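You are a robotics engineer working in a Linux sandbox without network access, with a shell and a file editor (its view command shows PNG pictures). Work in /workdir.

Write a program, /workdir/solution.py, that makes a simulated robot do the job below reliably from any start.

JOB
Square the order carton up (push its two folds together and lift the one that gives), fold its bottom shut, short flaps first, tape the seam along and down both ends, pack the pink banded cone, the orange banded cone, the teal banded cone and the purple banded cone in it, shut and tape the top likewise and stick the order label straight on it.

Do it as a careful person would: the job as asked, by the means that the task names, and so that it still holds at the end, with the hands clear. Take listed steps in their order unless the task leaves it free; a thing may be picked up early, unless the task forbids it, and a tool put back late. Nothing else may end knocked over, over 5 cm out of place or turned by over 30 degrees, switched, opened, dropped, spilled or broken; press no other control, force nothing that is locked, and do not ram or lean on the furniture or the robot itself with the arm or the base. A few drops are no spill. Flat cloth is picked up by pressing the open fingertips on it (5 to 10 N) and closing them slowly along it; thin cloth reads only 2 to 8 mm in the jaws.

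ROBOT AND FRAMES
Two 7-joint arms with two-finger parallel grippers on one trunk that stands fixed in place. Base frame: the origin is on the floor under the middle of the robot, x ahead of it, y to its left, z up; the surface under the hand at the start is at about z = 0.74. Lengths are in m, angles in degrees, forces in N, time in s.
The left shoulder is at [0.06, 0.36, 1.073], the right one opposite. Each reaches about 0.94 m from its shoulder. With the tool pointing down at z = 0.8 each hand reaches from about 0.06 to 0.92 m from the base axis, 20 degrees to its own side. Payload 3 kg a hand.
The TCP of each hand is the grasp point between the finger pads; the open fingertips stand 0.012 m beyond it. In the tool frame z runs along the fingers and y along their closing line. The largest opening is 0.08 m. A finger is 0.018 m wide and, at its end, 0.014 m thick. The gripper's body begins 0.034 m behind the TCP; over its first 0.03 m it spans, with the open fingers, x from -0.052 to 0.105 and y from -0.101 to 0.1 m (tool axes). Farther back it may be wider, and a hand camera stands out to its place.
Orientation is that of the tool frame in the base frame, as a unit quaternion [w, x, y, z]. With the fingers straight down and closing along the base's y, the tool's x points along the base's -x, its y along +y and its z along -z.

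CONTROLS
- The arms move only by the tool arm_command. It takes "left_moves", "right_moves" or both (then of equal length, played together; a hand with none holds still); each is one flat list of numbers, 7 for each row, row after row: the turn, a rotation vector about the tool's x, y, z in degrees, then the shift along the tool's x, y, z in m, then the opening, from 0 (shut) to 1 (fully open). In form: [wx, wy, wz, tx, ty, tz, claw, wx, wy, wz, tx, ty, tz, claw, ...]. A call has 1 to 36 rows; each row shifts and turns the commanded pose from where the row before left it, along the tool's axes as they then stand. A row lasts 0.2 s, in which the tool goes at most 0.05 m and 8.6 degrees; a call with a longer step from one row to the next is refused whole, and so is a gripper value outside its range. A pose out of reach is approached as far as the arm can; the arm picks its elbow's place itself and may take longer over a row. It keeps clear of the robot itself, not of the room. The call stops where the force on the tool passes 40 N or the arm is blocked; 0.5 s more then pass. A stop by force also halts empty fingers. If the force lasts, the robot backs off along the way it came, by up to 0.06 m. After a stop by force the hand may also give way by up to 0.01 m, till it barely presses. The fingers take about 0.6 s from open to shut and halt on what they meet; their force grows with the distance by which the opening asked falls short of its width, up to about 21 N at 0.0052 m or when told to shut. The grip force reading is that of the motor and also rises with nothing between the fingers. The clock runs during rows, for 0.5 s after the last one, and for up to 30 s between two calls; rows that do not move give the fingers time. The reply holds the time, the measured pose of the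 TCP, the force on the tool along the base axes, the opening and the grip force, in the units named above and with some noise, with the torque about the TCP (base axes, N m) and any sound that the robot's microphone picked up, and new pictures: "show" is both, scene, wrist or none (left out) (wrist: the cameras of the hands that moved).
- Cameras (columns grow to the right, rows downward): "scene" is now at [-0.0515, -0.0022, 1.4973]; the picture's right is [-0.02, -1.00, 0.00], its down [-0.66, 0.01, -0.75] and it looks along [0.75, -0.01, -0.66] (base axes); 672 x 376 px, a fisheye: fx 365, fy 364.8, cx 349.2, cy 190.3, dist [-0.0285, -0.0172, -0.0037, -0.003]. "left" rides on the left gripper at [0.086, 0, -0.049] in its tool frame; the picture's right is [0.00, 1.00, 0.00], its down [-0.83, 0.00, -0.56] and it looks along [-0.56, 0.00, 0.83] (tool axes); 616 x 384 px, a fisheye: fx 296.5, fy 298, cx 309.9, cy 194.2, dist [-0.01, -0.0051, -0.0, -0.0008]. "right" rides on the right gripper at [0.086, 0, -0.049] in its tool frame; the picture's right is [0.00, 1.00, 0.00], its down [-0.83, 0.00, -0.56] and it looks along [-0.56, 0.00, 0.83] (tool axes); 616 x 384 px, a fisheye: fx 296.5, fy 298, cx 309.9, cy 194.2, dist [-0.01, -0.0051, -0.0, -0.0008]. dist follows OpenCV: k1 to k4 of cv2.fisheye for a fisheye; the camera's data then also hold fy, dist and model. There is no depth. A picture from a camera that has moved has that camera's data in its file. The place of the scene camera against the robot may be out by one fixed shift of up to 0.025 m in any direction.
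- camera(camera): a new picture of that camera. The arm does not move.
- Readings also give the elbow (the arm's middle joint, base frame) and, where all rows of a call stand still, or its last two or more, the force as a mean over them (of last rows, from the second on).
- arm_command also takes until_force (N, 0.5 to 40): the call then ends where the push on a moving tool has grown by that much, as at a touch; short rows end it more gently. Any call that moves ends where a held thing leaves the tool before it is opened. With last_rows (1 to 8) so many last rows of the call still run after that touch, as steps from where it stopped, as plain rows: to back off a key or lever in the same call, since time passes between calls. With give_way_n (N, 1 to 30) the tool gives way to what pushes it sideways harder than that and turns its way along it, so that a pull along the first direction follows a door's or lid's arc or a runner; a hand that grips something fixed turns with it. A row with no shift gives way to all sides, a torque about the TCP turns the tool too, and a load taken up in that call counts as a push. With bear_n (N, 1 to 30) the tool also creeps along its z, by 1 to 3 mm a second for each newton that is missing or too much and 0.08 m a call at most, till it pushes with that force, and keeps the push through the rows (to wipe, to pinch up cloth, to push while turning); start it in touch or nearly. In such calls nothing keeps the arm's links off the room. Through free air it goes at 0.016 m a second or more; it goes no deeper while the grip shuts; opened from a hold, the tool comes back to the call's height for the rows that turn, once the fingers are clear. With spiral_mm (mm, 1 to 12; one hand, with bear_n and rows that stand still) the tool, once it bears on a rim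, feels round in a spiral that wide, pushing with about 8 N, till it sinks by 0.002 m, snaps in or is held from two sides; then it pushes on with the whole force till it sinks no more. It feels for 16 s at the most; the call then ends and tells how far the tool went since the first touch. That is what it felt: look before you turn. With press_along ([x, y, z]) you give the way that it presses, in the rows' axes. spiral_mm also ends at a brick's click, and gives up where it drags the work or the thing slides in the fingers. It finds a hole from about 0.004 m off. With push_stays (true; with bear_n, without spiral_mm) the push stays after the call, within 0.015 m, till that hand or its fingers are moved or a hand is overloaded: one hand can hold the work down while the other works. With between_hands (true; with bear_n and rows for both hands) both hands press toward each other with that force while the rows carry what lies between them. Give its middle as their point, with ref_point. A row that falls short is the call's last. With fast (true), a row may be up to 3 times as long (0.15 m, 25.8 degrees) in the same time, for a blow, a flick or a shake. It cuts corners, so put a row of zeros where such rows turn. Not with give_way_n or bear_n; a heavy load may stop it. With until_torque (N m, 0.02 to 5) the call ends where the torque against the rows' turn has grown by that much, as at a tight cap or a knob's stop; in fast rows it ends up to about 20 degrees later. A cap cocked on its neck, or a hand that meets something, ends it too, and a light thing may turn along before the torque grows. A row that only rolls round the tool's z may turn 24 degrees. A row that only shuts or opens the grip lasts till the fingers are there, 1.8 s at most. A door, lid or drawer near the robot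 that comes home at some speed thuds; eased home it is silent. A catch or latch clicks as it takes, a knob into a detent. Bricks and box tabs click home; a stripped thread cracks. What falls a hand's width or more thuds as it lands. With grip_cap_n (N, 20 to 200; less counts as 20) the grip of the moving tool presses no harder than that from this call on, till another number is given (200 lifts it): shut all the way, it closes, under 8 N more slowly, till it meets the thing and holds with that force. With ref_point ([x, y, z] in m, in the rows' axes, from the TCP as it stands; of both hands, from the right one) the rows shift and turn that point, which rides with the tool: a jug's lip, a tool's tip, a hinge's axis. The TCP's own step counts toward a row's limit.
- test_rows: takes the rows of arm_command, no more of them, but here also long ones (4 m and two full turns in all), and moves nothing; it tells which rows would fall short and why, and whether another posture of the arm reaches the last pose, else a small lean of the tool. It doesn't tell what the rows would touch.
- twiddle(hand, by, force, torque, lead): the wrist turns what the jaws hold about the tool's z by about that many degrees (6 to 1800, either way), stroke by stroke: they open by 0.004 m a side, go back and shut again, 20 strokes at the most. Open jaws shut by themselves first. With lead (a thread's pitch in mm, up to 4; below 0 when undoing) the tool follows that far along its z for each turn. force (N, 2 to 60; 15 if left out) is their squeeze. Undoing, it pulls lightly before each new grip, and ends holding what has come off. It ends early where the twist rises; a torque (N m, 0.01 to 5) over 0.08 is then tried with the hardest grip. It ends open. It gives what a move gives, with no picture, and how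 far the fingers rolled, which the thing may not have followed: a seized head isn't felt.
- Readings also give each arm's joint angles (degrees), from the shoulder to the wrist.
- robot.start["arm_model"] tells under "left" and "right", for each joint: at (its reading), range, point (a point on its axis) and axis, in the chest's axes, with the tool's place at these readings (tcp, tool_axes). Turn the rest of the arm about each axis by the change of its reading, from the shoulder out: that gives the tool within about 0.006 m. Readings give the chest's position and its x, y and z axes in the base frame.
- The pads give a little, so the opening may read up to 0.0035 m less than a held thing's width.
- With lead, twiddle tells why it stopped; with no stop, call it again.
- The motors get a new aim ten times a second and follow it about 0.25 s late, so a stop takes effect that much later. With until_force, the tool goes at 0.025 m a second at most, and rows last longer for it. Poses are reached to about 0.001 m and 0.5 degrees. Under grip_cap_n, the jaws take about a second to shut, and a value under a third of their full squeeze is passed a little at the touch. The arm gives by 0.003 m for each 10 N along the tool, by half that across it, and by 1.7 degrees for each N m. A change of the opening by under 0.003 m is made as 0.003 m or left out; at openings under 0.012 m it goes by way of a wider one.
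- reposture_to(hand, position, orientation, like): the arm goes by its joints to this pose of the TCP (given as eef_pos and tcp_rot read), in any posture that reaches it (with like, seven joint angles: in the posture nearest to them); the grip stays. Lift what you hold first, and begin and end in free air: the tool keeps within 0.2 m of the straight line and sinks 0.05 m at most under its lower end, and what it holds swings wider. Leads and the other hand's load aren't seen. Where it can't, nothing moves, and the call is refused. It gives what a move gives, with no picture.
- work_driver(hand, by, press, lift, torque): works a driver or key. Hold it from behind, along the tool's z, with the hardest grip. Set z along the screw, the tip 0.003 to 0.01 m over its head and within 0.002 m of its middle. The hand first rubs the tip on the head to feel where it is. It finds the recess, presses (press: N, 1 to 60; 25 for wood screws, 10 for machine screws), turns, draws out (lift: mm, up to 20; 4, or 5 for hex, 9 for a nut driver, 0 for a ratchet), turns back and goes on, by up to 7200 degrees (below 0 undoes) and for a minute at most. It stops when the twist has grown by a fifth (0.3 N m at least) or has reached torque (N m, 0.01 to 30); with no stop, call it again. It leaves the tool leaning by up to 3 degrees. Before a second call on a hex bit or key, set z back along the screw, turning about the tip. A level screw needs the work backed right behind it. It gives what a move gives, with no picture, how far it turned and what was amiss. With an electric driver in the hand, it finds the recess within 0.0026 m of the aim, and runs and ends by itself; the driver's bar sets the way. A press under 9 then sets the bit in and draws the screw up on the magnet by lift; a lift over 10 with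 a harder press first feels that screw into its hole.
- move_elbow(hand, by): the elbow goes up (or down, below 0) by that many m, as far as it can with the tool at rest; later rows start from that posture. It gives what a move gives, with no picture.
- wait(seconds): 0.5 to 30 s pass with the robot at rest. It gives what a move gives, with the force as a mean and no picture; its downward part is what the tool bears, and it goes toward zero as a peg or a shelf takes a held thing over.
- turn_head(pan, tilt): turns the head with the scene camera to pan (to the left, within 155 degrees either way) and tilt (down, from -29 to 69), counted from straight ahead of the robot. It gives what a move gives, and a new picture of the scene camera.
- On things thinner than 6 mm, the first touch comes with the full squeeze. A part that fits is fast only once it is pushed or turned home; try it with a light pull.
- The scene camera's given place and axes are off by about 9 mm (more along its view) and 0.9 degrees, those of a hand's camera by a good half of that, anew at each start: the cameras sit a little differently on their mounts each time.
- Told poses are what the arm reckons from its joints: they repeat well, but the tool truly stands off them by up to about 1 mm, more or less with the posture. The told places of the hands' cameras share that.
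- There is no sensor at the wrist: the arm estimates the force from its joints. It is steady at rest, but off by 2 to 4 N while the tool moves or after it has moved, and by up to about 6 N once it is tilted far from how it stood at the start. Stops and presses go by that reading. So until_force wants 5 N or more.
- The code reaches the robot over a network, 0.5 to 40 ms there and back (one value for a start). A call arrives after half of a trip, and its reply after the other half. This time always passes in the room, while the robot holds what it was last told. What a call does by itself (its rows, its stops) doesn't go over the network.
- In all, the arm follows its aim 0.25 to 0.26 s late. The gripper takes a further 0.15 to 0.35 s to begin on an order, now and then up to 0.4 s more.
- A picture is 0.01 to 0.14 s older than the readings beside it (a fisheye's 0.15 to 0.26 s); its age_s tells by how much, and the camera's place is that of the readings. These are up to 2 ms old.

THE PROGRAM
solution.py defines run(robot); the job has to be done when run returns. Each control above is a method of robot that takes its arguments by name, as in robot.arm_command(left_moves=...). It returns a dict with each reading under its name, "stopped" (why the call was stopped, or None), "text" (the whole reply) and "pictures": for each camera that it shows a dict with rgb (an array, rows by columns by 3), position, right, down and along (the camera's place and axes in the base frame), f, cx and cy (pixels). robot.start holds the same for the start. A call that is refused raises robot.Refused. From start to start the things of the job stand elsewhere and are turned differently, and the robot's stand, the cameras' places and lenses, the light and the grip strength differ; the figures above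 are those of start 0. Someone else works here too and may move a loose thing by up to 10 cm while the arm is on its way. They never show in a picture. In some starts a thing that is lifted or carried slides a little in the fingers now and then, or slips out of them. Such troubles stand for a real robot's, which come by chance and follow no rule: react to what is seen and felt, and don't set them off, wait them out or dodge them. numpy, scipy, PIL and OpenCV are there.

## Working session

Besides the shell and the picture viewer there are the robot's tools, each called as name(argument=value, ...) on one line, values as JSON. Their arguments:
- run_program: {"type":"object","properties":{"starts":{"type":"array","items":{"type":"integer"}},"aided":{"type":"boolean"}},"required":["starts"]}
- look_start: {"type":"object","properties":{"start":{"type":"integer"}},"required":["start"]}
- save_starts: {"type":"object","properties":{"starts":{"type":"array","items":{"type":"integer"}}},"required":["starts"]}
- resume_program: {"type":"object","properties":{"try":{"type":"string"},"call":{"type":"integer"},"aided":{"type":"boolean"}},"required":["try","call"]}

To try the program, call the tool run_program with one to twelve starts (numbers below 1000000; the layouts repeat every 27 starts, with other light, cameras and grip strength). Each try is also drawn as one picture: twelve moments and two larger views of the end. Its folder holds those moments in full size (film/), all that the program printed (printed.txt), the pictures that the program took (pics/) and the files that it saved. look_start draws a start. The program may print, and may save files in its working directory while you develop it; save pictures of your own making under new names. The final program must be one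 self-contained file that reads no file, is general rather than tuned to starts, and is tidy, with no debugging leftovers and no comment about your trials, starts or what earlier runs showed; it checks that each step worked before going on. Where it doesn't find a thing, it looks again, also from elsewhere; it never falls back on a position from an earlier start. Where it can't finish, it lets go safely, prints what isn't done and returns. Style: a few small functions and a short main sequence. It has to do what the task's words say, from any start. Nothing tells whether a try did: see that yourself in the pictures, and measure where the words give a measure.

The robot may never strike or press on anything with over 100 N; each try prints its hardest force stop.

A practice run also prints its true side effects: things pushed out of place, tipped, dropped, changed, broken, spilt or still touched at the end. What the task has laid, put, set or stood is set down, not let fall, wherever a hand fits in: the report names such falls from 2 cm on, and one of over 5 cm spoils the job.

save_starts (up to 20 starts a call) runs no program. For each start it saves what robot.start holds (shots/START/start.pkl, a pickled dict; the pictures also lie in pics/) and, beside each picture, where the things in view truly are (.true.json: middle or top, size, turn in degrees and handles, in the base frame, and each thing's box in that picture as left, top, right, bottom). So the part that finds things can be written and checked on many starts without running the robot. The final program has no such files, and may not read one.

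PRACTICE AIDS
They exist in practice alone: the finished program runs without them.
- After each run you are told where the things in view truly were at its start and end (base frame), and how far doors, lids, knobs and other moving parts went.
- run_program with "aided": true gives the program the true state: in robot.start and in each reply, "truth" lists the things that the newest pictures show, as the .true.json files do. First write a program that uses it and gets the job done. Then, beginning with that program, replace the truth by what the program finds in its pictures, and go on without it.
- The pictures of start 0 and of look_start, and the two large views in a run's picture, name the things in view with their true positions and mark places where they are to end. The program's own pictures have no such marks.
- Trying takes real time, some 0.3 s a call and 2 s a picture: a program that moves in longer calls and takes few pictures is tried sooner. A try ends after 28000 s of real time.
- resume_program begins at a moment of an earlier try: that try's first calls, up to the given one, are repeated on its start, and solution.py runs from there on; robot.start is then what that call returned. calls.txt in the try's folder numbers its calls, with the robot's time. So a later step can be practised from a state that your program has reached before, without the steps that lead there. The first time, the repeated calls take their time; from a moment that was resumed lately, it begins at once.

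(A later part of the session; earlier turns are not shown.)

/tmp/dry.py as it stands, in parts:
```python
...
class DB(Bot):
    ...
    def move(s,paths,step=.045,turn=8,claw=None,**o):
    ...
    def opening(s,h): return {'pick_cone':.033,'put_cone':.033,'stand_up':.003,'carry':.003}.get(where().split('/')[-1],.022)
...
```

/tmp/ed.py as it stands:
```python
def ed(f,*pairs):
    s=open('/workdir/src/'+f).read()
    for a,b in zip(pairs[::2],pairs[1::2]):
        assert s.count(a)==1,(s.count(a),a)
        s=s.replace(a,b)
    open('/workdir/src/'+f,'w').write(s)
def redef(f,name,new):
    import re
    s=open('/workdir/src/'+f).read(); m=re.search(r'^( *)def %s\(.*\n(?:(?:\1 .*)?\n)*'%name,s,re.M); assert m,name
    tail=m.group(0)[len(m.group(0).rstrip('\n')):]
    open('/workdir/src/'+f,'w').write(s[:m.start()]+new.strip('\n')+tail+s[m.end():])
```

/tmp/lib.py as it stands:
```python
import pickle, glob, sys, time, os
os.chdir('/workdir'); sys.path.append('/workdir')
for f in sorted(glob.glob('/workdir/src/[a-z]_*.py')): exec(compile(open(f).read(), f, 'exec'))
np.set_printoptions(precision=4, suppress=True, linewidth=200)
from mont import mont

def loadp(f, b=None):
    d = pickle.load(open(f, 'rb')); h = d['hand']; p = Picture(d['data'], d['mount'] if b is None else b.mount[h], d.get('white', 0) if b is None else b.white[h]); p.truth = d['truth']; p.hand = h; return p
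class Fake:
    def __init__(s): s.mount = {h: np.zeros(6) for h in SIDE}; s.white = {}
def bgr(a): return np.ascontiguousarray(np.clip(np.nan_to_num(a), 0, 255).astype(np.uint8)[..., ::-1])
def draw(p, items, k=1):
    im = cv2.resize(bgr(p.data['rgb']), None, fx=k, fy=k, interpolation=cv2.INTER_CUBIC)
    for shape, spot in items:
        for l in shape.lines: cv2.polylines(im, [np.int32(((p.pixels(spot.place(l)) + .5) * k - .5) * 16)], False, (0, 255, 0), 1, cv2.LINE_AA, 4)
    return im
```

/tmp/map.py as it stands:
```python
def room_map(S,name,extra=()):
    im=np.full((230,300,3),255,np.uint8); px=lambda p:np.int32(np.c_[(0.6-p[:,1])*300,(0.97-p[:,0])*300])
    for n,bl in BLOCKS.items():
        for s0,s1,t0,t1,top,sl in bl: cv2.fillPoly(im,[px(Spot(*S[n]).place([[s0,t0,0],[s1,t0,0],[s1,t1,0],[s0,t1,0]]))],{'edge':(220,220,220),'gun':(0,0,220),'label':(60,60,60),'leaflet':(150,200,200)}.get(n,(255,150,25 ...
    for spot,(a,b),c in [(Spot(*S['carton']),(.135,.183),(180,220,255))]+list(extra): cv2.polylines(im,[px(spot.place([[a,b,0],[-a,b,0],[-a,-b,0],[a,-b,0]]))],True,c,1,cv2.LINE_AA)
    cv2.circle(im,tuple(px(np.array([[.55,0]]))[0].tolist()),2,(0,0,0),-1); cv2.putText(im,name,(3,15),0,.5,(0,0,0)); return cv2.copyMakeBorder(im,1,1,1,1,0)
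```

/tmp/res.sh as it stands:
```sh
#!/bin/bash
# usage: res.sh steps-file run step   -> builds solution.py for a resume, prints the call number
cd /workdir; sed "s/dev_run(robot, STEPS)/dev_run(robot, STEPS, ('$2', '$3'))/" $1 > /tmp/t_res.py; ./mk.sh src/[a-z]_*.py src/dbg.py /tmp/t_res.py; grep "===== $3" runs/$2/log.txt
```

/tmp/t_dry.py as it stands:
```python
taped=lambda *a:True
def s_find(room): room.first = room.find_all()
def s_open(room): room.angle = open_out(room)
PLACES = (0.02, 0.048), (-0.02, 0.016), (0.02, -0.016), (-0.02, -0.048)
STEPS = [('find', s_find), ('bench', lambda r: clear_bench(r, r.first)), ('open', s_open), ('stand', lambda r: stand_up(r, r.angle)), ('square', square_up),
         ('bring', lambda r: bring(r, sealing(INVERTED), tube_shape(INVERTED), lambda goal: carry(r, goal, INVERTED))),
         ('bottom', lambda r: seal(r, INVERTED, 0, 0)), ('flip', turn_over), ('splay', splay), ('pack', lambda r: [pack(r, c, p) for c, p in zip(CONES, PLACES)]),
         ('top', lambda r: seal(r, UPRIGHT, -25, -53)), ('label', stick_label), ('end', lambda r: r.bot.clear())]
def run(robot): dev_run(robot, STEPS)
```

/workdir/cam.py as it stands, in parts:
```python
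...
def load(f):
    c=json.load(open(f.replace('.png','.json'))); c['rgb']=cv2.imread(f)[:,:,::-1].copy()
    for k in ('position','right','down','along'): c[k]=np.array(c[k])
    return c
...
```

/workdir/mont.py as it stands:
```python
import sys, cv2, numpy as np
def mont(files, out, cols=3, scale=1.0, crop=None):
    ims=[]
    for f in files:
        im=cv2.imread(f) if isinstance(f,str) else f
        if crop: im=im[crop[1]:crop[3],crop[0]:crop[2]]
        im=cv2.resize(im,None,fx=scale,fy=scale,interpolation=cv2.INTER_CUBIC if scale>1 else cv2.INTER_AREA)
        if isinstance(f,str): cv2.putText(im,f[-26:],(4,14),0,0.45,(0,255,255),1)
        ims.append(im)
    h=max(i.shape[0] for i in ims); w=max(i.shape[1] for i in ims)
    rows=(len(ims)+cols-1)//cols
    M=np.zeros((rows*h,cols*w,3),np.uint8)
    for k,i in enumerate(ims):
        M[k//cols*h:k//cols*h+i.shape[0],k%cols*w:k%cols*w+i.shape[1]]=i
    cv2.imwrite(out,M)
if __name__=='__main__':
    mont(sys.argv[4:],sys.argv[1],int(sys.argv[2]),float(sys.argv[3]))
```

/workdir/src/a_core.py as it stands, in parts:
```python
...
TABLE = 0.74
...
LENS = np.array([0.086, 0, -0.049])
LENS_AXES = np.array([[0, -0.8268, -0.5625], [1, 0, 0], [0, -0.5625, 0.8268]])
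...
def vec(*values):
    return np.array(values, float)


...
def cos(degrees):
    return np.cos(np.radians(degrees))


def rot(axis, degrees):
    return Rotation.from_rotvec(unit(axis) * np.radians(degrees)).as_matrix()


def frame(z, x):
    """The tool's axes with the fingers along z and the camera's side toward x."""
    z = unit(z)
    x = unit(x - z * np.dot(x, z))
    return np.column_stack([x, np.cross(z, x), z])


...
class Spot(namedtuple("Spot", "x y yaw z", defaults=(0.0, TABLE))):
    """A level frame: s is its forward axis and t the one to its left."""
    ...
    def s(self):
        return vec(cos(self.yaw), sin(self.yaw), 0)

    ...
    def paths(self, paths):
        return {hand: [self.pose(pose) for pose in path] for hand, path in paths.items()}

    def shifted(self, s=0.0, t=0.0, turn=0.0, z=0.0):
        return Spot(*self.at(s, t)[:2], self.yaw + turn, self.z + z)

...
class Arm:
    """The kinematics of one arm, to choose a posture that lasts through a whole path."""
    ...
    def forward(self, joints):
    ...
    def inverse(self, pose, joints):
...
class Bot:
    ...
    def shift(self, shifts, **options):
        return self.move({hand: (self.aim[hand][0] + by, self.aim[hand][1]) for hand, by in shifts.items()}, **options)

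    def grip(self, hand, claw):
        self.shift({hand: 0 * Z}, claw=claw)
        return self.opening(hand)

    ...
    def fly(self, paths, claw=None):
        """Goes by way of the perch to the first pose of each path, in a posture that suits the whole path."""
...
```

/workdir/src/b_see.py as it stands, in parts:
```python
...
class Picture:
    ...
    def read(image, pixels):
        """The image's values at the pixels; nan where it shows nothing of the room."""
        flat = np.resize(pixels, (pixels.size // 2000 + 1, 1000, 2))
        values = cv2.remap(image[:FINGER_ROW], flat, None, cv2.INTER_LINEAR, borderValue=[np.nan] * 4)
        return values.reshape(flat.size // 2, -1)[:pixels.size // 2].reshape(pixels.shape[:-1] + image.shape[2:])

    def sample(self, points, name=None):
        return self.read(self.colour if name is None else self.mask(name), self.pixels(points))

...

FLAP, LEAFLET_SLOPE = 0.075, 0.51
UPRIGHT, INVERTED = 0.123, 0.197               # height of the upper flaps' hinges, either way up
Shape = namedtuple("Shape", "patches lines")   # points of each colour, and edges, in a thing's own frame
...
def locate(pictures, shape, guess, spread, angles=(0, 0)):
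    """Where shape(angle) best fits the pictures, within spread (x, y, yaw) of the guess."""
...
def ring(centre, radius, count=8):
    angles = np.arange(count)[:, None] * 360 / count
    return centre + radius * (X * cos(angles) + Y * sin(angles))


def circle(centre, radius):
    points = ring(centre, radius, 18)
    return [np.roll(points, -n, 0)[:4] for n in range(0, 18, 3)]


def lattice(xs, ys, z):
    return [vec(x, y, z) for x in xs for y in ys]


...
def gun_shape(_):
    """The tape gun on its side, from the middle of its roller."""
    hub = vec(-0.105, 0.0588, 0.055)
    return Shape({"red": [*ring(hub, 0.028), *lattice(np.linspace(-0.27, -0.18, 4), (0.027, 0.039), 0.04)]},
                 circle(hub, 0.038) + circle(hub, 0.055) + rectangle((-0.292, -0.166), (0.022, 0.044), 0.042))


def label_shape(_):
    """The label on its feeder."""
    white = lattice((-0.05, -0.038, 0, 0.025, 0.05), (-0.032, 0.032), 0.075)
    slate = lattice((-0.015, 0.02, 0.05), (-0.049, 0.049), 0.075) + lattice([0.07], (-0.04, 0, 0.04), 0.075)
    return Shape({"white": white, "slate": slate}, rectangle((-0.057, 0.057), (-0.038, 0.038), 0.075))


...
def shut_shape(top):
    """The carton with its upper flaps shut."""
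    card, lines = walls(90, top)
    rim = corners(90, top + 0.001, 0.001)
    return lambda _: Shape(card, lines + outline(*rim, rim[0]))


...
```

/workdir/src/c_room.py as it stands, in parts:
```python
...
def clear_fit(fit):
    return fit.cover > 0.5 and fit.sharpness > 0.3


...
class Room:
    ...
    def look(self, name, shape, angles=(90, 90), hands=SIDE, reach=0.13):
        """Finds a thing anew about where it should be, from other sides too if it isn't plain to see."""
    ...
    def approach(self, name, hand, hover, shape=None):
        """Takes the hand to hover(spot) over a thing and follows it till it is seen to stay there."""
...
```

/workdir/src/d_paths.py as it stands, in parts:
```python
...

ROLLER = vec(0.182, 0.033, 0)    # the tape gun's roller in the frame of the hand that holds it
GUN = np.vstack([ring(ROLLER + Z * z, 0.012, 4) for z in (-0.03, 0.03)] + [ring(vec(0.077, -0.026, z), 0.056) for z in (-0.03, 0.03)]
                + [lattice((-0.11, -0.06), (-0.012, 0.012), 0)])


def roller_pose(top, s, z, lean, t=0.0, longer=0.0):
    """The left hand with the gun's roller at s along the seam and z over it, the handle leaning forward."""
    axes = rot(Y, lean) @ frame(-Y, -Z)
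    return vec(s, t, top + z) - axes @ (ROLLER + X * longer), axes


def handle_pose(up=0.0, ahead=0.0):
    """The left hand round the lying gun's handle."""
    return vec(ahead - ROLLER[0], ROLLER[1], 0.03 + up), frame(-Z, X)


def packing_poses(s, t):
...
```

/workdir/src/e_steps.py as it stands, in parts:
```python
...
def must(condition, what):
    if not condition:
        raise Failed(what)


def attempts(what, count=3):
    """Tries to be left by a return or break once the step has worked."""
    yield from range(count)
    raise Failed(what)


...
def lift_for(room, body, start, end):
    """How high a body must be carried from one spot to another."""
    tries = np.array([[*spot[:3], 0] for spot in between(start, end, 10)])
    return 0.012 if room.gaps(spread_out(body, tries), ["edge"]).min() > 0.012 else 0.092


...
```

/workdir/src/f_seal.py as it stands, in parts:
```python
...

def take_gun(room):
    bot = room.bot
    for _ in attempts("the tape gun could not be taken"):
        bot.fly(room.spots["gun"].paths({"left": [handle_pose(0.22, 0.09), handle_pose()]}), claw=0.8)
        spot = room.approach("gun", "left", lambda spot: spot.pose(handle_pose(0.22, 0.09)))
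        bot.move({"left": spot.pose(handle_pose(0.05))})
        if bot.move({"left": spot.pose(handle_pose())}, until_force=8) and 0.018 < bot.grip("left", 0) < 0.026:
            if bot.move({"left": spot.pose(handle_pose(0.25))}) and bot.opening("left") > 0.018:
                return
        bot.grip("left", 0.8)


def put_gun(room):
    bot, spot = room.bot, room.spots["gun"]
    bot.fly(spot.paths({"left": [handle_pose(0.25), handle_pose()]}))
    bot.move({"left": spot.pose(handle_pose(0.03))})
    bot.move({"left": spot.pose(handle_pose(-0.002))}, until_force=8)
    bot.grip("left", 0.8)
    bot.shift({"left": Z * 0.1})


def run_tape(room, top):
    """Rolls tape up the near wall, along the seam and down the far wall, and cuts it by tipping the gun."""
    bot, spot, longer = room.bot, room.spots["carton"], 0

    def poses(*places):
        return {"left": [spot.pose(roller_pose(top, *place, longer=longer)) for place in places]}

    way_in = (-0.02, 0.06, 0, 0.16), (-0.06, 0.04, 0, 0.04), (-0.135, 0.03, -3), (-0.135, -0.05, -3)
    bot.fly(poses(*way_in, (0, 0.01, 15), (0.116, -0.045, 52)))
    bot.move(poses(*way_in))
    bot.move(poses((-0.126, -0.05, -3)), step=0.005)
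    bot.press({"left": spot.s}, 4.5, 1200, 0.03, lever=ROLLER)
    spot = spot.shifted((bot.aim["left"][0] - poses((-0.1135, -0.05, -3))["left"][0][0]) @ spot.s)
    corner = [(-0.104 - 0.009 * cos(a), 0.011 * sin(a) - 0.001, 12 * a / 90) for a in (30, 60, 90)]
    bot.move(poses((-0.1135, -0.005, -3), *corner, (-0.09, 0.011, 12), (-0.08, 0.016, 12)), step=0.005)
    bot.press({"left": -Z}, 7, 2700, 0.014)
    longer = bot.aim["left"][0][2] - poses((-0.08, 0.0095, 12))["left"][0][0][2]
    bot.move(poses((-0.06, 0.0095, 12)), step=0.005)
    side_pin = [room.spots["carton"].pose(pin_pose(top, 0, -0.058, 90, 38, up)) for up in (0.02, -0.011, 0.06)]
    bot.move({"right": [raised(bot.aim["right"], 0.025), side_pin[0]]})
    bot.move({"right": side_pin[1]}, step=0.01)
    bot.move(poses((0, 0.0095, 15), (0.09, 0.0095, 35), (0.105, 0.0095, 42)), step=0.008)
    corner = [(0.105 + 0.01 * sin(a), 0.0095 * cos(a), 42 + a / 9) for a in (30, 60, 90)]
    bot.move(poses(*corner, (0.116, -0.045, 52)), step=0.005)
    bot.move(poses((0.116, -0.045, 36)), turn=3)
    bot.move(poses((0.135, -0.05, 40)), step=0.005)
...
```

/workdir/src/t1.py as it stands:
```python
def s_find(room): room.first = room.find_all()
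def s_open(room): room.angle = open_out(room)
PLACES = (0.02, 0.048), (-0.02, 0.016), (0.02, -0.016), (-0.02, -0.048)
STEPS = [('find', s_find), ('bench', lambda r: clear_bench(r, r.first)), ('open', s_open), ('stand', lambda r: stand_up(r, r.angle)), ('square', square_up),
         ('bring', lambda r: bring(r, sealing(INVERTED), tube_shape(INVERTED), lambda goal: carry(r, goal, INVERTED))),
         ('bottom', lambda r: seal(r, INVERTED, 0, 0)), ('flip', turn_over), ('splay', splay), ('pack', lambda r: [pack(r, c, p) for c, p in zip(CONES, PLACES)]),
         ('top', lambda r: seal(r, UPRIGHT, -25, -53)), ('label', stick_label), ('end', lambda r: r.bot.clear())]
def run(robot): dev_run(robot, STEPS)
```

View /workdir/v/a.png

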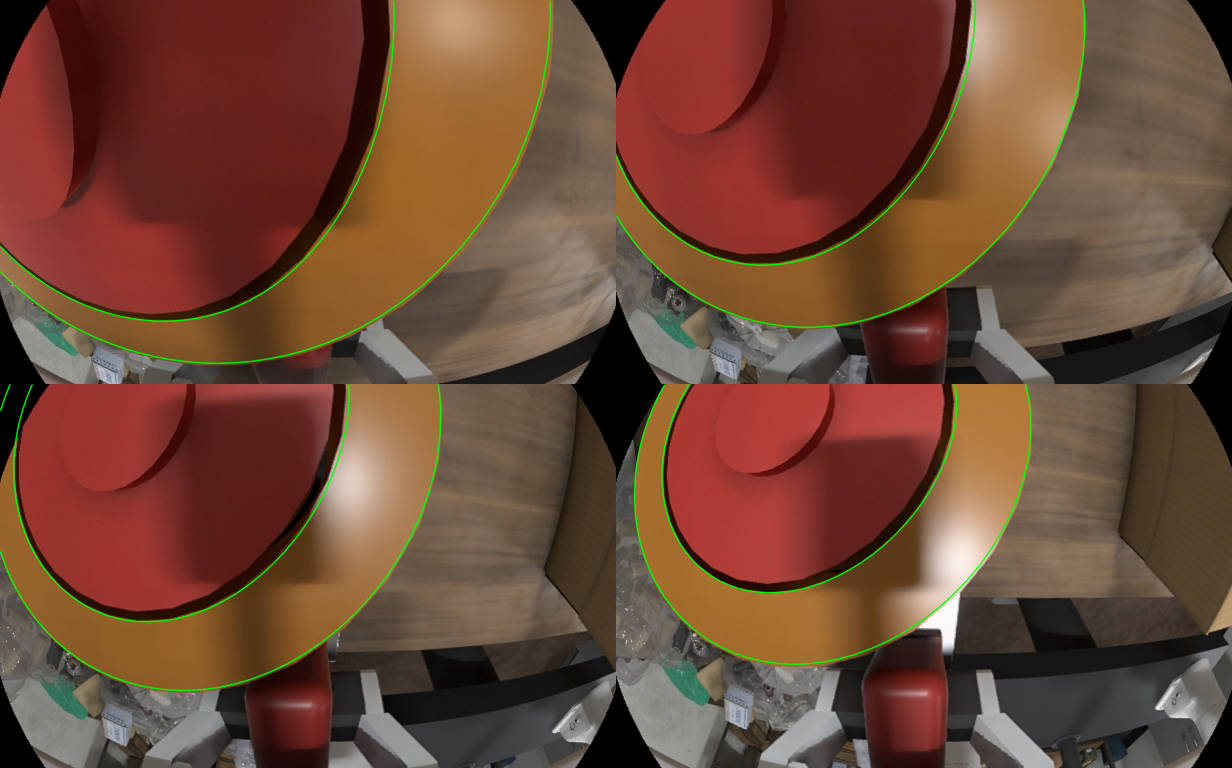

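```bash
cd /workdir; cat > /tmp/e1.py <<'E'
exec(open('/tmp/ed.py').read())
ed('b_see.py','''def circle(centre, radius):
    points = ring(centre, radius, 18)
    return [np.roll(points, -n, 0)[:4] for n in range(0, 18, 3)]
''','''def circle(centre, radius, count=18):
    points = ring(centre, radius, count)
    return [np.roll(points, -n, 0)[:4] for n in range(0, count, 3)]
''','circle(hub, 0.038) + circle(hub, 0.055) +','circle(hub, 0.038) + circle(hub, 0.0535) +',
'''def label_shape(_):''','''def roll_shape(angle):
    """The held gun's roll, from the grasp, with its face toward -t; the angle allows for a little play."""
    hub, upright = vec(0.0772, -0.0246, 0.0266 + 0.002 * cos(angle)), rot(X, 90)
    return Shape({"red": hub + ring(0 * Z, 0.028, 16) @ upright, "tape": hub + ring(0 * Z, 0.046, 16) @ upright},
                 hub + np.array(circle(0 * Z, 0.038, 48) + circle(0 * Z, 0.0535, 48)) @ upright)


def label_shape(_):''')
ed('d_paths.py','''ROLLER = vec(0.182, 0.033, 0)    # the tape gun's roller in the frame of the hand that holds it
GUN = np.vstack([ring(ROLLER + Z * z, 0.012, 4) for z in (-0.03, 0.03)] + [ring(vec(0.077, -0.026, z), 0.056) for z in (-0.03, 0.03)]
                + [lattice((-0.11, -0.06), (-0.012, 0.012), 0)])
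''','''ROLLER = vec(0.182, 0.033, 0)    # the tape gun's roller, from the grasp on its handle
PITCH = 26                       # pitched so far, the gripper's body backs the handle and the gun can't droop
GUN = np.vstack([ring(ROLLER + Z * z, 0.012, 4) for z in (-0.03, 0.03)] + [ring(vec(0.077, -0.026, z), 0.056) for z in (-0.03, 0.03)]
                + [lattice((-0.11, -0.06), (-0.012, 0.012), 0)]) @ rot(Y, PITCH)
''')
redef('d_paths.py','roller_pose','''
def roller_pose(top, s, z, lean, t=0.0, slip=Spot(0, 0)):
    """The left hand with the gun's roller at s along the seam and z over it, the handle leaning forward."""
    axes = rot(Y, lean) @ frame(-Y, -Z)
    return vec(s, t, top + z) - axes @ (ROLLER + X * slip.x + Z * slip.y), axes @ rot(Y, PITCH + slip.yaw)
''')
redef('d_paths.py','handle_pose','''
def handle_pose(up=0.0, ahead=0.0, pitch=PITCH):
    """The left hand round the lying gun's handle."""
    return vec(ahead - ROLLER[0], ROLLER[1], 0.03 + up), frame(-Z, X) @ rot(Y, pitch)
''')
redef('f_seal.py','take_gun','''
def take_gun(room):
    bot, hover = room.bot, handle_pose(0.22, 0.09, 0)
    for _ in attempts("the tape gun could not be taken"):
        bot.fly(room.spots["gun"].paths({"left": [hover, handle_pose()]}), claw=0.8)
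        spot = room.approach("gun", "left", lambda spot: spot.pose(hover))
        bot.move(spot.paths({"left": [handle_pose(0.08), handle_pose(0.015)]}))
        bot.move({"left": spot.pose(handle_pose())}, until_force=8)
        if 0.018 < bot.grip("left", 0) < 0.026 and bot.move({"left": spot.pose(handle_pose(0.25))}) and bot.opening("left") > 0.018:
            return
        bot.grip("left", 0.8)


def gun_slip(bot):
    """How far the gun has slid and turned in the left hand, as the camera there sees its roll."""
    picture, (point, axes) = bot.picture("left"), bot.pose("left")
    level = axes @ rot(Y, -PITCH) @ rot(X, 90)
    picture.eye, picture.axes = (picture.eye - point) @ level + Z * TABLE, level.T @ picture.axes
    fit = locate([picture], roll_shape, Spot(0, 0, -3), (0.025, 0.001, 12), (0, 180))
    must(clear_fit(fit), "the tape gun is not in the hand")
    return fit.spot
''')
redef('f_seal.py','put_gun','''
def put_gun(room):
    bot, spot = room.bot, room.spots["gun"]
    bot.fly(spot.paths({"left": [handle_pose(0.25), handle_pose()]}))
    slip = gun_slip(bot)
    down = [handle_pose(up, -slip.x, PITCH + slip.yaw) for up in (0.025, -0.002)]
    bot.move({"left": spot.pose(down[0])})
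    bot.move({"left": spot.pose(down[1])}, until_force=9)
    bot.grip("left", 0.8)
    bot.shift({"left": Z * 0.1})
''')
ed('f_seal.py','''    bot, spot, longer = room.bot, room.spots["carton"], 0
''','''    bot, spot, slip = room.bot, room.spots["carton"], Spot(0, 0)
''','longer=longer','slip=slip','''    bot.move(poses(*way_in))
''','''    slip = gun_slip(bot)
    bot.move(poses(*way_in))
''','''    longer = bot.aim["left"][0][2] - poses((-0.08, 0.0095, 12))["left"][0][0][2]
''','''    spot = spot.shifted(z=bot.aim["left"][0][2] - poses((-0.08, 0.0095, 12))["left"][0][0][2])
''','''        take_gun(room)
        run_tape''','''        room.look("carton", shut_shape(top), hands=["left"], reach=0.03)
        take_gun(room)
        run_tape''')
ed('e_steps.py','return 0.012 if room.gaps','return 0.025 if room.gaps')
E
python3 /tmp/e1.py; cat > /tmp/q5.py <<'E'
exec(open('/tmp/lib.py').read())
for m,tr in zip((27,28,29),(12,19,28)):
    p=loadp(glob.glob('runs/052*/p%03d_*'%m)[0])
    d=p.data; ax=np.array([d['right'],d['down'],d['along']]).T; R=ax@LENS_AXES.T; tcp=np.array(d['position'])-R@LENS
    class B:
        def picture(s,h): return p
        def pose(s,h): return tcp,R
    t=time.time(); s=gun_slip(B()); print(tr,vec(*s[:2]),s.yaw+PITCH,time.time()-t)
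E
python3 /tmp/q5.py; echo "taped=lambda *a:True
gun_slip=lambda b:Spot(0,0,1)" > /tmp/t_dry.py; cat src/t1.py >> /tmp/t_dry.py; cat /tmp/dry.sh; time bash /tmp/dry.sh /tmp/t_dry.py 2>&1 | cut -c1-200 | tail -60
```

```text
12 [ 0.0007 -0.0005] 12.161746539071814 0.1282789707183838
19 [ 0.0002 -0.0007] 19.839753995631924 0.11986327171325684
28 [ 0.    -0.001] 29.31069290688174 0.1166386604309082
cd /workdir; (python3 /tmp/dry.py $1 $(seq 0 13) > /tmp/d1.txt 2>&1 ) & python3 /tmp/dry.py $1 $(seq 14 26) > /tmp/d2.txt 2>&1; wait; cat /tmp/d1.txt /tmp/d2.txt | grep -v '^ *$' | cut -c1-330
0 543,132,-6(0.3) 543,132,-6(0.2) 541,80,11(0.1) 541,80,-10(0.0) 541,80,-28(0.0) 534,80,7(0.2) 534,80,7(0.1) 532,80,6(0.1) 
      seal/take_gun l reach 21; seal/put_gun l reach 378; fly/clear<seal/put_gun l reach 203; clear<stick_label l reach 36
1 510,149,-3(1.5) 510,149,-3(1.1) 539,124,7(0.2) 539,124,-10(0.0) 539,124,-28(0.0) 530,133,3(0.4) 530,133,3(0.3) 530,133,3(0.1) 
      seal/take_gun l reach 30; seal/put_gun l reach 43
2 507,131,-22(0.5) 511,125,-22(0.1) 536,116,7(0.2) 536,116,-10(0.0) 536,116,-28(0.0) 527,123,2(0.2) 525,123,2(0.0) 
      seal/take_gun l reach 19; seal/put_gun l reach 30; fly/clear<seal/put_gun l reach 45
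3 542,145,-2(1.1) 559,122,-2(0.1) 573,106,18(0.2) 573,106,-10(0.0) 582,106,-28(0.0) 569,114,17(0.1) 580,134,17(0.1) 
4 528,-20,-5(0.7) 534,-37,-10(0.2) 530,19,9(0.2) 530,18,-10(0.0) 539,19,-28(0.0) 524,-18,15(0.2) 524,-18,15(0.1) 529,-18,14(0.1) 
5 581,40,-28(0.2) 581,40,-28(0.0) 541,68,12(0.1) 541,68,-10(0.0) 544,68,-28(0.0) 537,87,9(0.1) 
6 541,78,-7(0.4) 541,77,-8(0.1) 550,67,14(0.1) 550,67,-10(0.0) 550,67,-28(0.0) 549,70,15(0.1) 548,70,15(0.1) 549,70,15(0.0) 
7 636,-33,8(0.1) 613,92,20(0.7) 608,25,-12(0.2) 636,25,-24(0.1) 606,122,19(1.3) 611,98,20(0.8) 633,19,7(0.2) 
      turn_over/transport l gap:gun -1
8 639,90,-5(0.3) 639,90,-5(0.1) 571,72,15(0.1) 571,71,-10(0.0) 585,71,-28(0.0) 572,78,17(0.2) 579,78,16(0.0) 
9 558,10,-6(0.5) 558,10,-6(0.2) 568,56,13(0.2) 568,56,-10(0.0) 587,56,-28(0.1) 560,25,13(0.5) 565,62,12(0.3) 578,43,10(0.1) 
10 530,159,8(2.6) 530,159,8(2.4) 552,143,20(0.4) 552,156,-11(0.1) 552,156,-28(0.0) 472,48,-4(1.2) 471,52,-4(0.8) 471,141,-4(0.3) 
      open_out l gap:gun -1; open_out r gap:label -0; fly/clear<open_out l gap:gun 1; bring/transport r gap:label 5
11 551,-39,6(0.5) 550,-35,6(0.1) 536,32,10(0.1) 536,25,-10(0.0) 543,25,-28(0.0) 534,2,17(0.2) 534,2,17(0.1) 537,2,13(0.1) 
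      take_label/fly r reach 105; take_label/dappr r reach 100; stick_label/take_label r reach 101; stick_label r reach 26
12 447,101,-27(2.5) 458,69,-28(0.5) 426,-63,-4(0.5) 426,-63,-10(0.0) 458,-46,-20(0.2) 424,-50,3(0.5) 424,-50,3(0.4) 424,23,-5(0.2) 
      pick_cone/fly r reach 43; pick_cone/dappr r reach 66; clear_bench/pick_cone r reach 66; clear_bench/put_cone r reach 40; fly/clear<square_up r reach 19; seal/take_gun l reach 69; seal/put_gun l 
13 460,192,-27(1.2) 478,163,-28(0.2) 443,-29,-4(0.4) 443,-29,-10(0.0) 462,37,-20(0.2) 418,-73,0(0.5) 418,-73,0(0.4) 445,143,-10(0.5) 
      seal/take_gun l reach 42; seal/put_gun l reach 396; fly/clear<seal/put_gun l reach 244; seal/fold_short l gap:label 4
14 589,133,-0(1.0) 592,130,-0(0.2) 615,115,20(0.6) 615,115,-10(0.0) 636,114,-24(0.1) 610,133,19(0.7) 610,133,19(0.6) 631,133,16(0.1) 
      stand_up r reach 10; fly/clear<stand_up r reach 39; seal/take_gun l reach 44; seal/put_gun l reach 48; fly/clear<seal/put_gun l reach 53; fly/clear<pack/put_cone r reach 561
15 578,73,4(1.7) 514,76,2(0.2) 514,76,-10(0.0) 538,77,-28(0.1) 505,57,-1(0.4) 506,70,-1(0.3) 515,64,-1(0.1) 
      open_out r gap:label 5; open_out l gap:gun 3; fly/clear<open_out l gap:gun 3; seal/take_gun l reach 62; fly/clear<seal/take_gun l reach 59
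16 598,101,0(0.3) 597,101,0(0.2) 572,71,15(0.2) 572,71,-10(0.0) 586,71,-28(0.1) 571,76,16(0.2) 579,76,14(0.1) 
17 544,124,-11(0.2) 544,124,-11(0.1) 543,67,12(0.1) 543,67,-10(0.0) 543,67,-28(0.0) 541,74,10(0.1) 539,75,9(0.1) 544,92,10(0.1) 
      seal/put_gun l reach 8
18 455,154,-28(1.0) 463,162,-28(0.4) 427,-61,5(0.4) 427,-61,-10(0.0) 438,-170,-20(0.3) 416,-149,-1(0.8) 415,-149,-1(0.7) 430,131,-10(0.6) 
      seal/take_gun l reach 472; fly/clear<seal/take_gun l reach 219; put_gun/fly l reach 29; seal/put_gun l reach 69; fly/clear<seal/put_gun l reach 121; splay r reach 113; fold_short/fly r reach 89;
19 604,89,0(0.6) 604,89,0(0.4) 616,115,20(0.7) 616,115,-10(0.0) 640,114,-23(0.1) 607,137,20(1.2) 616,145,20(0.6) 633,111,8(0.2) 
      stand_up r reach 9; fly/clear<stand_up r reach 529; turn_over/transport l gap:gun 6; fly/clear<pack/put_cone r reach 26
20 526,156,3(0.7) 527,113,4(0.2) 527,113,-10(0.0) 537,112,-28(0.0) 527,127,2(0.2) 524,125,1(0.2) 526,126,1(0.1) 
21 521,158,2(0.8) 521,158,2(0.6) 546,124,10(0.2) 546,124,-10(0.0) 546,124,-28(0.0) 544,132,7(0.2) 544,133,7(0.0) 
22 528,62,-3(1.1) 518,55,-12(0.9) 528,70,7(0.2) 528,70,-10(0.0) 540,70,-28(0.0) 514,47,3(0.2) 513,49,3(0.2) 519,50,1(0.1) 
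23 466,128,-28(0.6) 474,120,-28(0.1) 453,-13,-4(0.4) 453,-13,-10(0.0) 473,8,-20(0.1) 422,-54,9(0.5) 424,-50,10(0.4) 431,131,0(0.4) 
      seal/put_gun l reach 112; seal/fold_short l gap:label 4
24 553,106,-6(0.2) 552,106,-6(0.1) 540,65,12(0.1) 540,65,-10(0.0) 540,65,-28(0.0) 549,125,12(0.2) 
25 576,112,-5(0.5) 576,112,-5(0.2) 547,60,13(0.1) 547,60,-10(0.0) 547,60,-28(0.0) 544,62,14(0.1) 544,62,14(0.0) 
      seal/put_gun l reach 16
26 472,112,-28(0.2) 472,112,-28(0.1) 473,2,-3(0.3) 473,2,-10(0.0) 476,45,-20(0.1) 433,-59,-3(0.3) 433,-59,-3(0.2) 445,129,-3(0.4) 
      seal/take_gun l reach 69; seal/put_gun l reach 48; seal/fold_short l gap:label 4
real	2m35.319s
user	4m44.431s
sys	0m12.449s
```

```bash
cd /workdir; cat /tmp/dry.py; cat > /tmp/q6.py <<'E'
exec(open('/tmp/lib.py').read())
st=pickle.load(open('shots/0/start.pkl','rb')); A=Arm(st,'left'); print(A.limits.T)
R=pickle.load(open('/tmp/rooms.pkl','rb'))
print(type(R))
E
python3 /tmp/q6.py
```

```text
# dry run: kinematics and clearances only
__name__='x'; exec(open('/tmp/p1.py').read()); exec(open('/tmp/map.py').read())
def where():
    f=sys._getframe(2); n=[]
    while f and f.f_code.co_name!='<module>': n.append(f.f_code.co_name); f=f.f_back
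    return '/'.join([x for x in n[::-1] if x not in('<lambda>','shift','grip','s_open')][-2:])
class Rob:
    Refused=KeyError
    start=ST
class DB(Bot):
    def __init__(s):
        Bot.__init__(s,Rob); s.q={h:vec(*ST[h+'_joint angles']) for h in SIDE}; s.W={}
    def note(s,k,v):
        s.W[k]=max(s.W.get(k,-1e9),v)
    def call(s,c,**a):
        if c=='reposture_to': s.q[a['hand']]=vec(*a['like'])
        return True
    def pose(s,h): return s.aim[h] if hasattr(s,'q') else Bot.pose(s,h)
    def move(s,paths,step=.045,turn=8,claw=None,**o):
        paths={h:p if isinstance(p,list) else [p] for h,p in paths.items()}; w=where(); s.prev=getattr(s,'last',''); s.last=s.prev if 'clear' in w[-5:] else w; w+='<'+s.prev if 'clear' in w[-5:] else ''
        for h,rows in s.rows(paths,.04,12).items():
            for _,pose in rows:
                s.q[h],e=s.arms[h].inverse(pose,s.q[h])
                if e>.008: s.note(w+' '+h[0]+' reach',e*1000)
                wo=['edge','lane']+(list(CONES) if 'cone' in w else [])+(['gun'] if 'gun' in w else [])+(['label'] if 'take_label' in w else []); G=s.room.gaps(pose[0]+HAND@pose[1].T,wo); g=G.min(); nm=[n for n,bl in BLOCKS.items() if n in s.room.spots and n not in wo for _ in bl][G.argmin()]
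                if g<.006: s.note(w+' '+h[0]+' gap:'+nm,-g*1000)
            s.aim[h]=rows[-1][1]
        return True
    def press(s,*a,**k): return True
    def opening(s,h): return {'pick_cone':.033,'put_cone':.033,'stand_up':.003,'carry':.003}.get(where().split('/')[-1],.022)
    def picture(s,h): return None
def dlook(s,name,shape,angles=(90,90),**k):
    s.n=getattr(s,'n',0)+(angles==(20,120)); s.pictures=[]; w=sys._getframe(2).f_code.co_name; return Fit(s.spots[name],{(2,60):35,(20,120):39 if s.n==1 else 89}.get(angles,-53 if w=='splay' else 90),1,1)
def dappr(s,name,hand,hover,shape=None): s.bot.move({hand:hover(s.spots[name])}); return s.spots[name]
Room.look,Room.approach=dlook,dappr
_plan=Room.plan
def dplan(s,*a):
    r=_plan(s,*a); s.out.append('%s(%.1f)'%(fmt(r[0]),r[1](r[0]))); return r
Room.plan=dplan
free_places=lambda room,p:[Spot(x,y) for y in (-.48,-.59) for x in (.58,.69)]
exec(open(sys.argv[1]).read())
for k in (sys.argv[2:] or range(27)):
    bot=DB(); room=Room(bot); bot.room=room; room.out=[]; room.first=None; room.spots={n:Spot(*v) for n,v in R[str(k)].items()}
    try:
        for n,fn in STEPS[1:]: fn(room)
    except Failed as e: room.out.append('FAILED %s'%e)
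    print(k,*dict.fromkeys(room.out),'\n     ','; '.join('%s %.0f'%(k,v*(-1 if 'gap' in k else 1)) for k,v in bot.W.items()),flush=True)
[[-160.  -95. -160.   10. -160.  -29. -205.]
 [ 160.   95.  160.  170.  160.  175.  115.]]
<class 'dict'>
```

```bash
cd /workdir; cat > /tmp/q6.py <<'E'
exec(open('/tmp/lib.py').read())
st=pickle.load(open('shots/0/start.pkl','rb')); A=Arm(st,'left')
R=pickle.load(open('/tmp/rooms.pkl','rb'))
for k in range(27):
    g=Spot(*R[str(k)]['gun']); out=''
    for pose in (handle_pose(),handle_pose(.12),handle_pose(.25),handle_pose(.25,.05)):
        P=g.pose(pose); q,e=A.inverse(P,vec(0,0,0,125,0,80,-175)); out+=' | %s %.0f'%(' '.join('%.0f'%v for v in q),e*1000)
    print(k,'%.0f %.0f %.0f'%(g.x*1000,g.y*1000,g.yaw),out)
E
python3 /tmp/q6.py
```

```text
0 687 380 0  | -11 30 1 155 -7 -29 -183 10 | -22 4 2 157 -53 -10 -145 0 | -5 -22 -2 160 7 17 -192 0 | -4 -13 -1 151 7 16 -192 0
1 666 382 2  | -9 29 0 159 -5 -29 -182 30 | -13 0 -1 165 -27 -12 -164 0 | -5 -26 -2 163 4 17 -188 0 | -4 -17 -2 155 4 16 -188 0
2 752 372 -2  | -13 32 4 144 -10 -22 -183 0 | -29 11 26 149 18 -5 -205 2 | -4 -10 -1 148 11 17 -197 0 | -4 -2 -1 139 10 18 -196 0
3 853 371 1  | -7 39 3 126 -0 -11 -184 0 | -6 21 3 131 3 2 -186 2 | -3 5 -1 130 4 19 -186 0 | -3 13 -0 119 3 22 -185 0
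4 774 223 1  | 26 35 -10 139 9 -18 -169 0 | 7 13 -2 139 -57 3 -118 0 | 10 -5 1 142 -17 18 -153 0 | 9 2 1 133 -15 20 -155 0
5 740 339 1  | 0 32 -2 147 -3 -25 -178 0 | -3 8 1 153 -1 -7 -179 0 | -0 -13 -1 151 -0 16 -180 0 | -0 -5 -1 142 0 17 -181 0
6 736 340 0  | -1 31 -1 148 -2 -25 -179 0 | -6 8 4 154 -1 -7 -181 0 | 0 -13 -1 152 0 16 -181 0 | -0 -5 -1 143 1 16 -182 0
7 857 231 2  | 21 40 -12 124 -4 -9 -160 0 | 10 22 -3 127 -29 5 -143 0 | 8 7 1 127 -14 21 -157 0 | 8 15 1 116 -12 24 -160 0
8 808 341 1  | -1 35 -1 135 -2 -16 -178 0 | -2 16 1 141 -0 -2 -181 0 | -0 -2 -1 139 1 17 -181 0 | -1 6 -0 129 1 19 -181 0
9 812 287 7  | 21 37 -12 134 5 -14 -165 0 | 4 16 -3 135 -47 3 -126 0 | 5 -1 1 137 -17 19 -153 0 | 4 7 1 127 -15 21 -156 0
10 722 395 7  | -3 31 -2 150 0 -27 -177 0 | 2 6 -5 156 11 -8 -186 0 | -4 -16 -2 154 -4 16 -175 0 | -5 -8 -1 145 -3 16 -176 0
11 754 230 -1  | 19 33 -6 143 8 -21 -174 0 | 5 11 -3 143 -60 -0 -119 0 | 9 -9 1 146 -12 17 -161 0 | 8 -1 1 137 -11 18 -162 0
12 628 340 3  | 2 28 -1 165 3 -29 -178 69 | 3 -5 2 170 15 -14 -187 35 | -0 -36 0 170 -4 20 -174 2 | -1 -25 0 162 -3 17 -174 0
13 684 442 1  | -23 30 2 153 -16 -29 -185 0 | -11 4 7 151 79 0 -205 298 | -11 -20 -3 158 15 18 -205 6 | -11 -12 -1 149 16 17 -205 0
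14 793 358 -7  | -18 36 9 136 -10 -16 -188 0 | -27 16 22 141 14 -1 -205 10 | -5 -3 -0 139 16 19 -205 3 | -3 5 -1 130 14 20 -203 0
15 742 304 4  | 12 32 -4 146 9 -24 -175 0 | -3 9 -2 145 -68 -1 -112 0 | 2 -12 1 150 -12 17 -161 0 | 2 -4 1 141 -11 17 -163 0
16 799 341 0  | -2 35 1 137 -2 -17 -180 0 | -4 15 2 142 2 -3 -183 0 | -0 -3 -1 140 2 17 -183 0 | -1 5 -0 130 2 19 -182 0
17 759 393 3  | -10 33 2 143 -4 -22 -182 0 | -17 11 13 149 13 -5 -195 0 | -5 -9 -1 147 5 16 -188 0 | -5 -1 -1 138 5 17 -188 0
18 617 424 1  | -23 28 2 165 -13 -29 -188 59 | -16 -2 -16 167 -59 -15 -150 0 | -12 -35 -2 169 13 21 -204 0 | -10 -24 -2 161 13 18 -203 0
19 867 351 8  | 9 40 -9 124 -2 -9 -166 0 | 2 22 -4 128 -22 4 -152 0 | 1 7 -0 127 -10 21 -163 0 | 1 15 -1 116 -8 23 -165 0
20 758 391 3  | -10 33 2 144 -2 -22 -183 0 | -15 10 11 149 9 -6 -192 0 | -5 -9 -1 147 4 16 -187 0 | -5 -1 -1 138 4 17 -186 0
21 755 402 4  | -10 32 2 144 -2 -22 -183 0 | -16 10 10 150 8 -6 -190 0 | -5 -10 -1 148 3 16 -186 0 | -5 -2 -1 139 3 17 -185 0
22 778 267 -3  | 8 34 -3 140 -1 -19 -176 0 | 8 13 -4 145 -8 -4 -171 0 | 4 -6 1 143 -2 16 -176 0 | 4 2 1 134 -2 18 -176 0
23 719 384 0  | -12 31 2 150 -7 -26 -183 0 | -34 7 19 154 -34 -8 -161 0 | -5 -16 -1 154 8 16 -194 0 | -5 -7 -1 145 8 17 -193 0
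24 810 359 1  | -4 36 1 135 -1 -16 -181 0 | -5 16 3 140 3 -2 -184 0 | -2 -1 -1 138 2 17 -183 0 | -2 6 -1 128 2 19 -183 0
25 743 358 -0  | -7 32 2 146 -4 -24 -182 0 | -19 9 15 152 -2 -7 -184 0 | -2 -12 -1 150 5 16 -188 0 | -2 -4 -1 141 5 17 -188 0
26 652 450 8  | -17 29 0 160 -7 -29 -183 35 | -23 -0 -1 165 -36 -12 -160 0 | -12 -28 -2 164 6 17 -191 0 | -11 -18 -2 156 6 16 -191 0
```

```bash
cd /workdir; cat > /tmp/e1.py <<'E'
exec(open('/tmp/ed.py').read())
redef('b_see.py','roll_shape','''
def roll_shape(angle):
    """The held gun's roll with its face toward -t, from the grasp; the angle stands for a slide along the handle."""
    hub, upright = vec(0.0772 + SLIDE * cos(angle), -0.0246, 0.027), rot(X, 90)
    return Shape({"red": hub + ring(0 * Z, 0.028, 16) @ upright, "tape": hub + ring(0 * Z, 0.046, 16) @ upright},
                 hub + np.array(circle(0 * Z, 0.038, 48) + circle(0 * Z, 0.0535, 48)) @ upright)
''')
ed('b_see.py','FLAP, LEAFLET_SLOPE = 0.075, 0.51','FLAP, LEAFLET_SLOPE, SLIDE = 0.075, 0.51, 0.03')
ed('d_paths.py','''PITCH = 26                       # pitched so far, the gripper's body backs the handle and the gun can't droop
''','''DROOP = 14                       # the gun's weight turns it in the jaws, by up to twice this
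''',' @ rot(Y, PITCH)\n',' @ rot(Y, DROOP)\n')
redef('d_paths.py','roller_pose','''
def roller_pose(top, s, z, lean, t=0.0, slide=0.0, droop=DROOP):
    """The left hand with the gun's roller at s along the seam and z over it, the handle leaning forward."""
    axes = rot(Y, lean) @ frame(-Y, -Z)
    return vec(s, t, top + z) - axes @ (ROLLER + X * slide), axes @ rot(Y, droop)
''')
redef('d_paths.py','handle_pose','''
def handle_pose(up=0.0, ahead=0.0):
    """The left hand round the lying gun's handle."""
    return vec(ahead - ROLLER[0], ROLLER[1], 0.03 + up), frame(-Z, X)
''')
ed('f_seal.py','handle_pose(0.22, 0.09, 0)','handle_pose(0.22, 0.09)','''        bot.move(spot.paths({"left": [handle_pose(0.08), handle_pose(0.015)]}))
        bot.move({"left": spot.pose(handle_pose())}, until_force=8)
        if 0.018 < bot.grip("left", 0) < 0.026 and bot.move({"left": spot.pose(handle_pose(0.25))}) and bot.opening("left") > 0.018:
            return
''','''        bot.move({"left": spot.pose(handle_pose(0.05))})
        if bot.move({"left": spot.pose(handle_pose())}, until_force=8) and 0.018 < bot.grip("left", 0) < 0.026:
            bot.move({"left": spot.pose(handle_pose(0.1))}, step=0.02)
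            if bot.move({"left": spot.pose(handle_pose(0.3))}) and bot.opening("left") > 0.018:
                return
''','room.spots["carton"], Spot(0, 0)','room.spots["carton"], {}','slip=slip','**slip')
redef('f_seal.py','gun_slip','''
def gun_slip(bot):
    """How far the gun has slid and drooped in the left hand, as the camera there sees its roll."""
    picture, (point, axes) = bot.picture("left"), bot.pose("left")
    level = axes @ rot(X, 90)
    picture.eye, picture.axes = (picture.eye - point) @ level + Z * TABLE, level.T @ picture.axes
    fit = locate([picture], roll_shape, Spot(0, 0, DROOP), (0, 0, 20), (0, 180))
    must(clear_fit(fit), "the tape gun is not in the hand")
    return {"slide": SLIDE * cos(fit.angle), "droop": fit.spot.yaw}
''')
redef('f_seal.py','put_gun','''
def put_gun(room):
    bot, spot = room.bot, room.spots["gun"]
    bot.fly(spot.paths({"left": [handle_pose(0.3), handle_pose()]}))
    ahead = -gun_slip(bot)["slide"]
    bot.move({"left": spot.pose(handle_pose(0.11, ahead))})
    bot.move({"left": spot.pose(handle_pose(0.001, ahead))}, step=0.01)
    bot.grip("left", 0.8)
    bot.shift({"left": Z * 0.1})
''')
E
python3 /tmp/e1.py; cat > /tmp/q5.py <<'E'
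exec(open('/tmp/lib.py').read())
_l=locate
def locate(*a): f=_l(*a); print(f[2:],end=' '); return f
for m,tr in zip((25,26,27,28,29),(0,2.5,12,19,28)):
    p=loadp(glob.glob('runs/052*/p%03d_*'%m)[0])
    d=p.data; ax=np.array([d['right'],d['down'],d['along']]).T; R=ax@LENS_AXES.T; tcp=np.array(d['position'])-R@LENS
    class B:
        def picture(s,h): return p
        def pose(s,h): return tcp,R
    t=time.time(); s=gun_slip(B()); print(tr,s,time.time()-t)
E
python3 /tmp/q5.py; /tmp/res.sh src/t1.py 051_start0 bottom
```

```text
(np.float64(0.6666666666666666), np.float64(0.20729485680075252)) ===== bottom after call 178Traceback (most recent call last):
  File "/tmp/q5.py", line 10, in <module>
    t=time.time(); s=gun_slip(B()); print(tr,s,time.time()-t)
                     ~~~~~~~~^^^^^
  File "/workdir/src/f_seal.py", line 58, in gun_slip
    must(clear_fit(fit), "the tape gun is not in the hand")
    ~~~~^^^^^^^^^^^^^^^^^^^^^^^^^^^^^^^^^^^^^^^^^^^^^^^^^^^
  File "/workdir/src/e_steps.py", line 10, in must
    raise Failed(what)
Failed: the tape gun is not in the hand
```

```bash
cd /workdir; cat > /tmp/e1.py <<'E'
exec(open('/tmp/ed.py').read())
import re
s=open('/workdir/src/b_see.py').read()
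s=re.sub(r'def roll_shape.*?\n\n\n','',s,1,re.S).replace('FLAP, LEAFLET_SLOPE, SLIDE = 0.075, 0.51, 0.03','FLAP, LEAFLET_SLOPE = 0.075, 0.51').replace('''def circle(centre, radius, count=18):
    points = ring(centre, radius, count)
    return [np.roll(points, -n, 0)[:4] for n in range(0, count, 3)]
''','''def circle(centre, radius):
    points = ring(centre, radius, 18)
    return [np.roll(points, -n, 0)[:4] for n in range(0, 18, 3)]
''')
open('/workdir/src/b_see.py','w').write(s)
redef('f_seal.py','gun_slip','''
def gun_slip(bot):
    """How far the gun has slid and drooped in the left hand, as the camera there sees its roll of tape."""
    picture, (point, axes) = bot.picture("left"), bot.pose("left")

    def score(tries, size):
        turns = Rotation.from_euler("y", tries[:, 2:3], degrees=True).as_matrix() @ axes.T
        hubs, width = HUB + tries[:, None, :3] * [1, 1, 0], 0.0006 + 0.007 * size
        tape = [picture.sample(point + ring(hubs, radius, 72) @ turns, "tape")
                for radius in (0.038 - width, 0.038 + width, 0.0533 - width, 0.0533 + width)]
        steps = np.hstack([tape[1] - tape[0], tape[2] - tape[3]])
        return np.nansum(steps, 1) / (np.isfinite(steps).sum(1) + 5)

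    best = anneal(score, vec(-0.03, -0.004, -5, 0), vec(0.03, 0.004, 35, 0), 2000)
    must(score(best[None], 0.3)[0] > 0.4, "the tape gun is not in the hand")
    return {"slide": best[0], "droop": best[2]}
''')
ed('d_paths.py','''DROOP = 14  ''','''HUB = vec(0.0772, -0.027, -0.0246)    # and the middle of its roll's upper face
DROOP = 14  ''')
E
python3 /tmp/e1.py; cat > /tmp/q5.py <<'E'
exec(open('/tmp/lib.py').read())
_l=anneal
def anneal(s,*a): f=_l(s,*a); print(f,s(f[None],.3),s(f[None],0),end=' '); return f
for m,tr in zip((25,26,27,28,29),(0,2.5,12,19,28)):
    p=loadp(glob.glob('runs/052*/p%03d_*'%m)[0])
    d=p.data; ax=np.array([d['right'],d['down'],d['along']]).T; R=ax@LENS_AXES.T; tcp=np.array(d['position'])-R@LENS
    class B:
        def picture(s,h): return p
        def pose(s,h): return tcp,R
    t=time.time(); s=gun_slip(B()); print(tr,time.time()-t)
E
python3 /tmp/q5.py; /tmp/res.sh src/t1.py 051_start0 bottom
```

```text
[ 0.0039 -0.0004 -0.4592  0.    ] [0.6329] [0.4615] 0 0.12095451354980469
[ 0.0027 -0.0002  1.9484  0.    ] [0.7424] [0.5094] 2.5 0.11641860008239746
[ 0.002   0.0004 12.3453  0.    ] [0.777] [0.5442] 12 0.11846446990966797
[ 0.0011  0.0004 19.6666  0.    ] [0.6873] [0.4597] 19 0.11815476417541504
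[ 0.     -0.0025 30.2091  0.    ] [0.7425] [0.3795] 28 0.11811327934265137
===== bottom after call 178/tmp/e1.py:4: DeprecationWarning: 'count' is passed as positional argument
  s=re.sub(r'def roll_shape.*?\n\n\n','',s,1,re.S).replace('FLAP, LEAFLET_SLOPE, SLIDE = 0.075, 0.51, 0.03','FLAP, LEAFLET_SLOPE = 0.075, 0.51').replace('''def circle(centre, radius, count=18):
```

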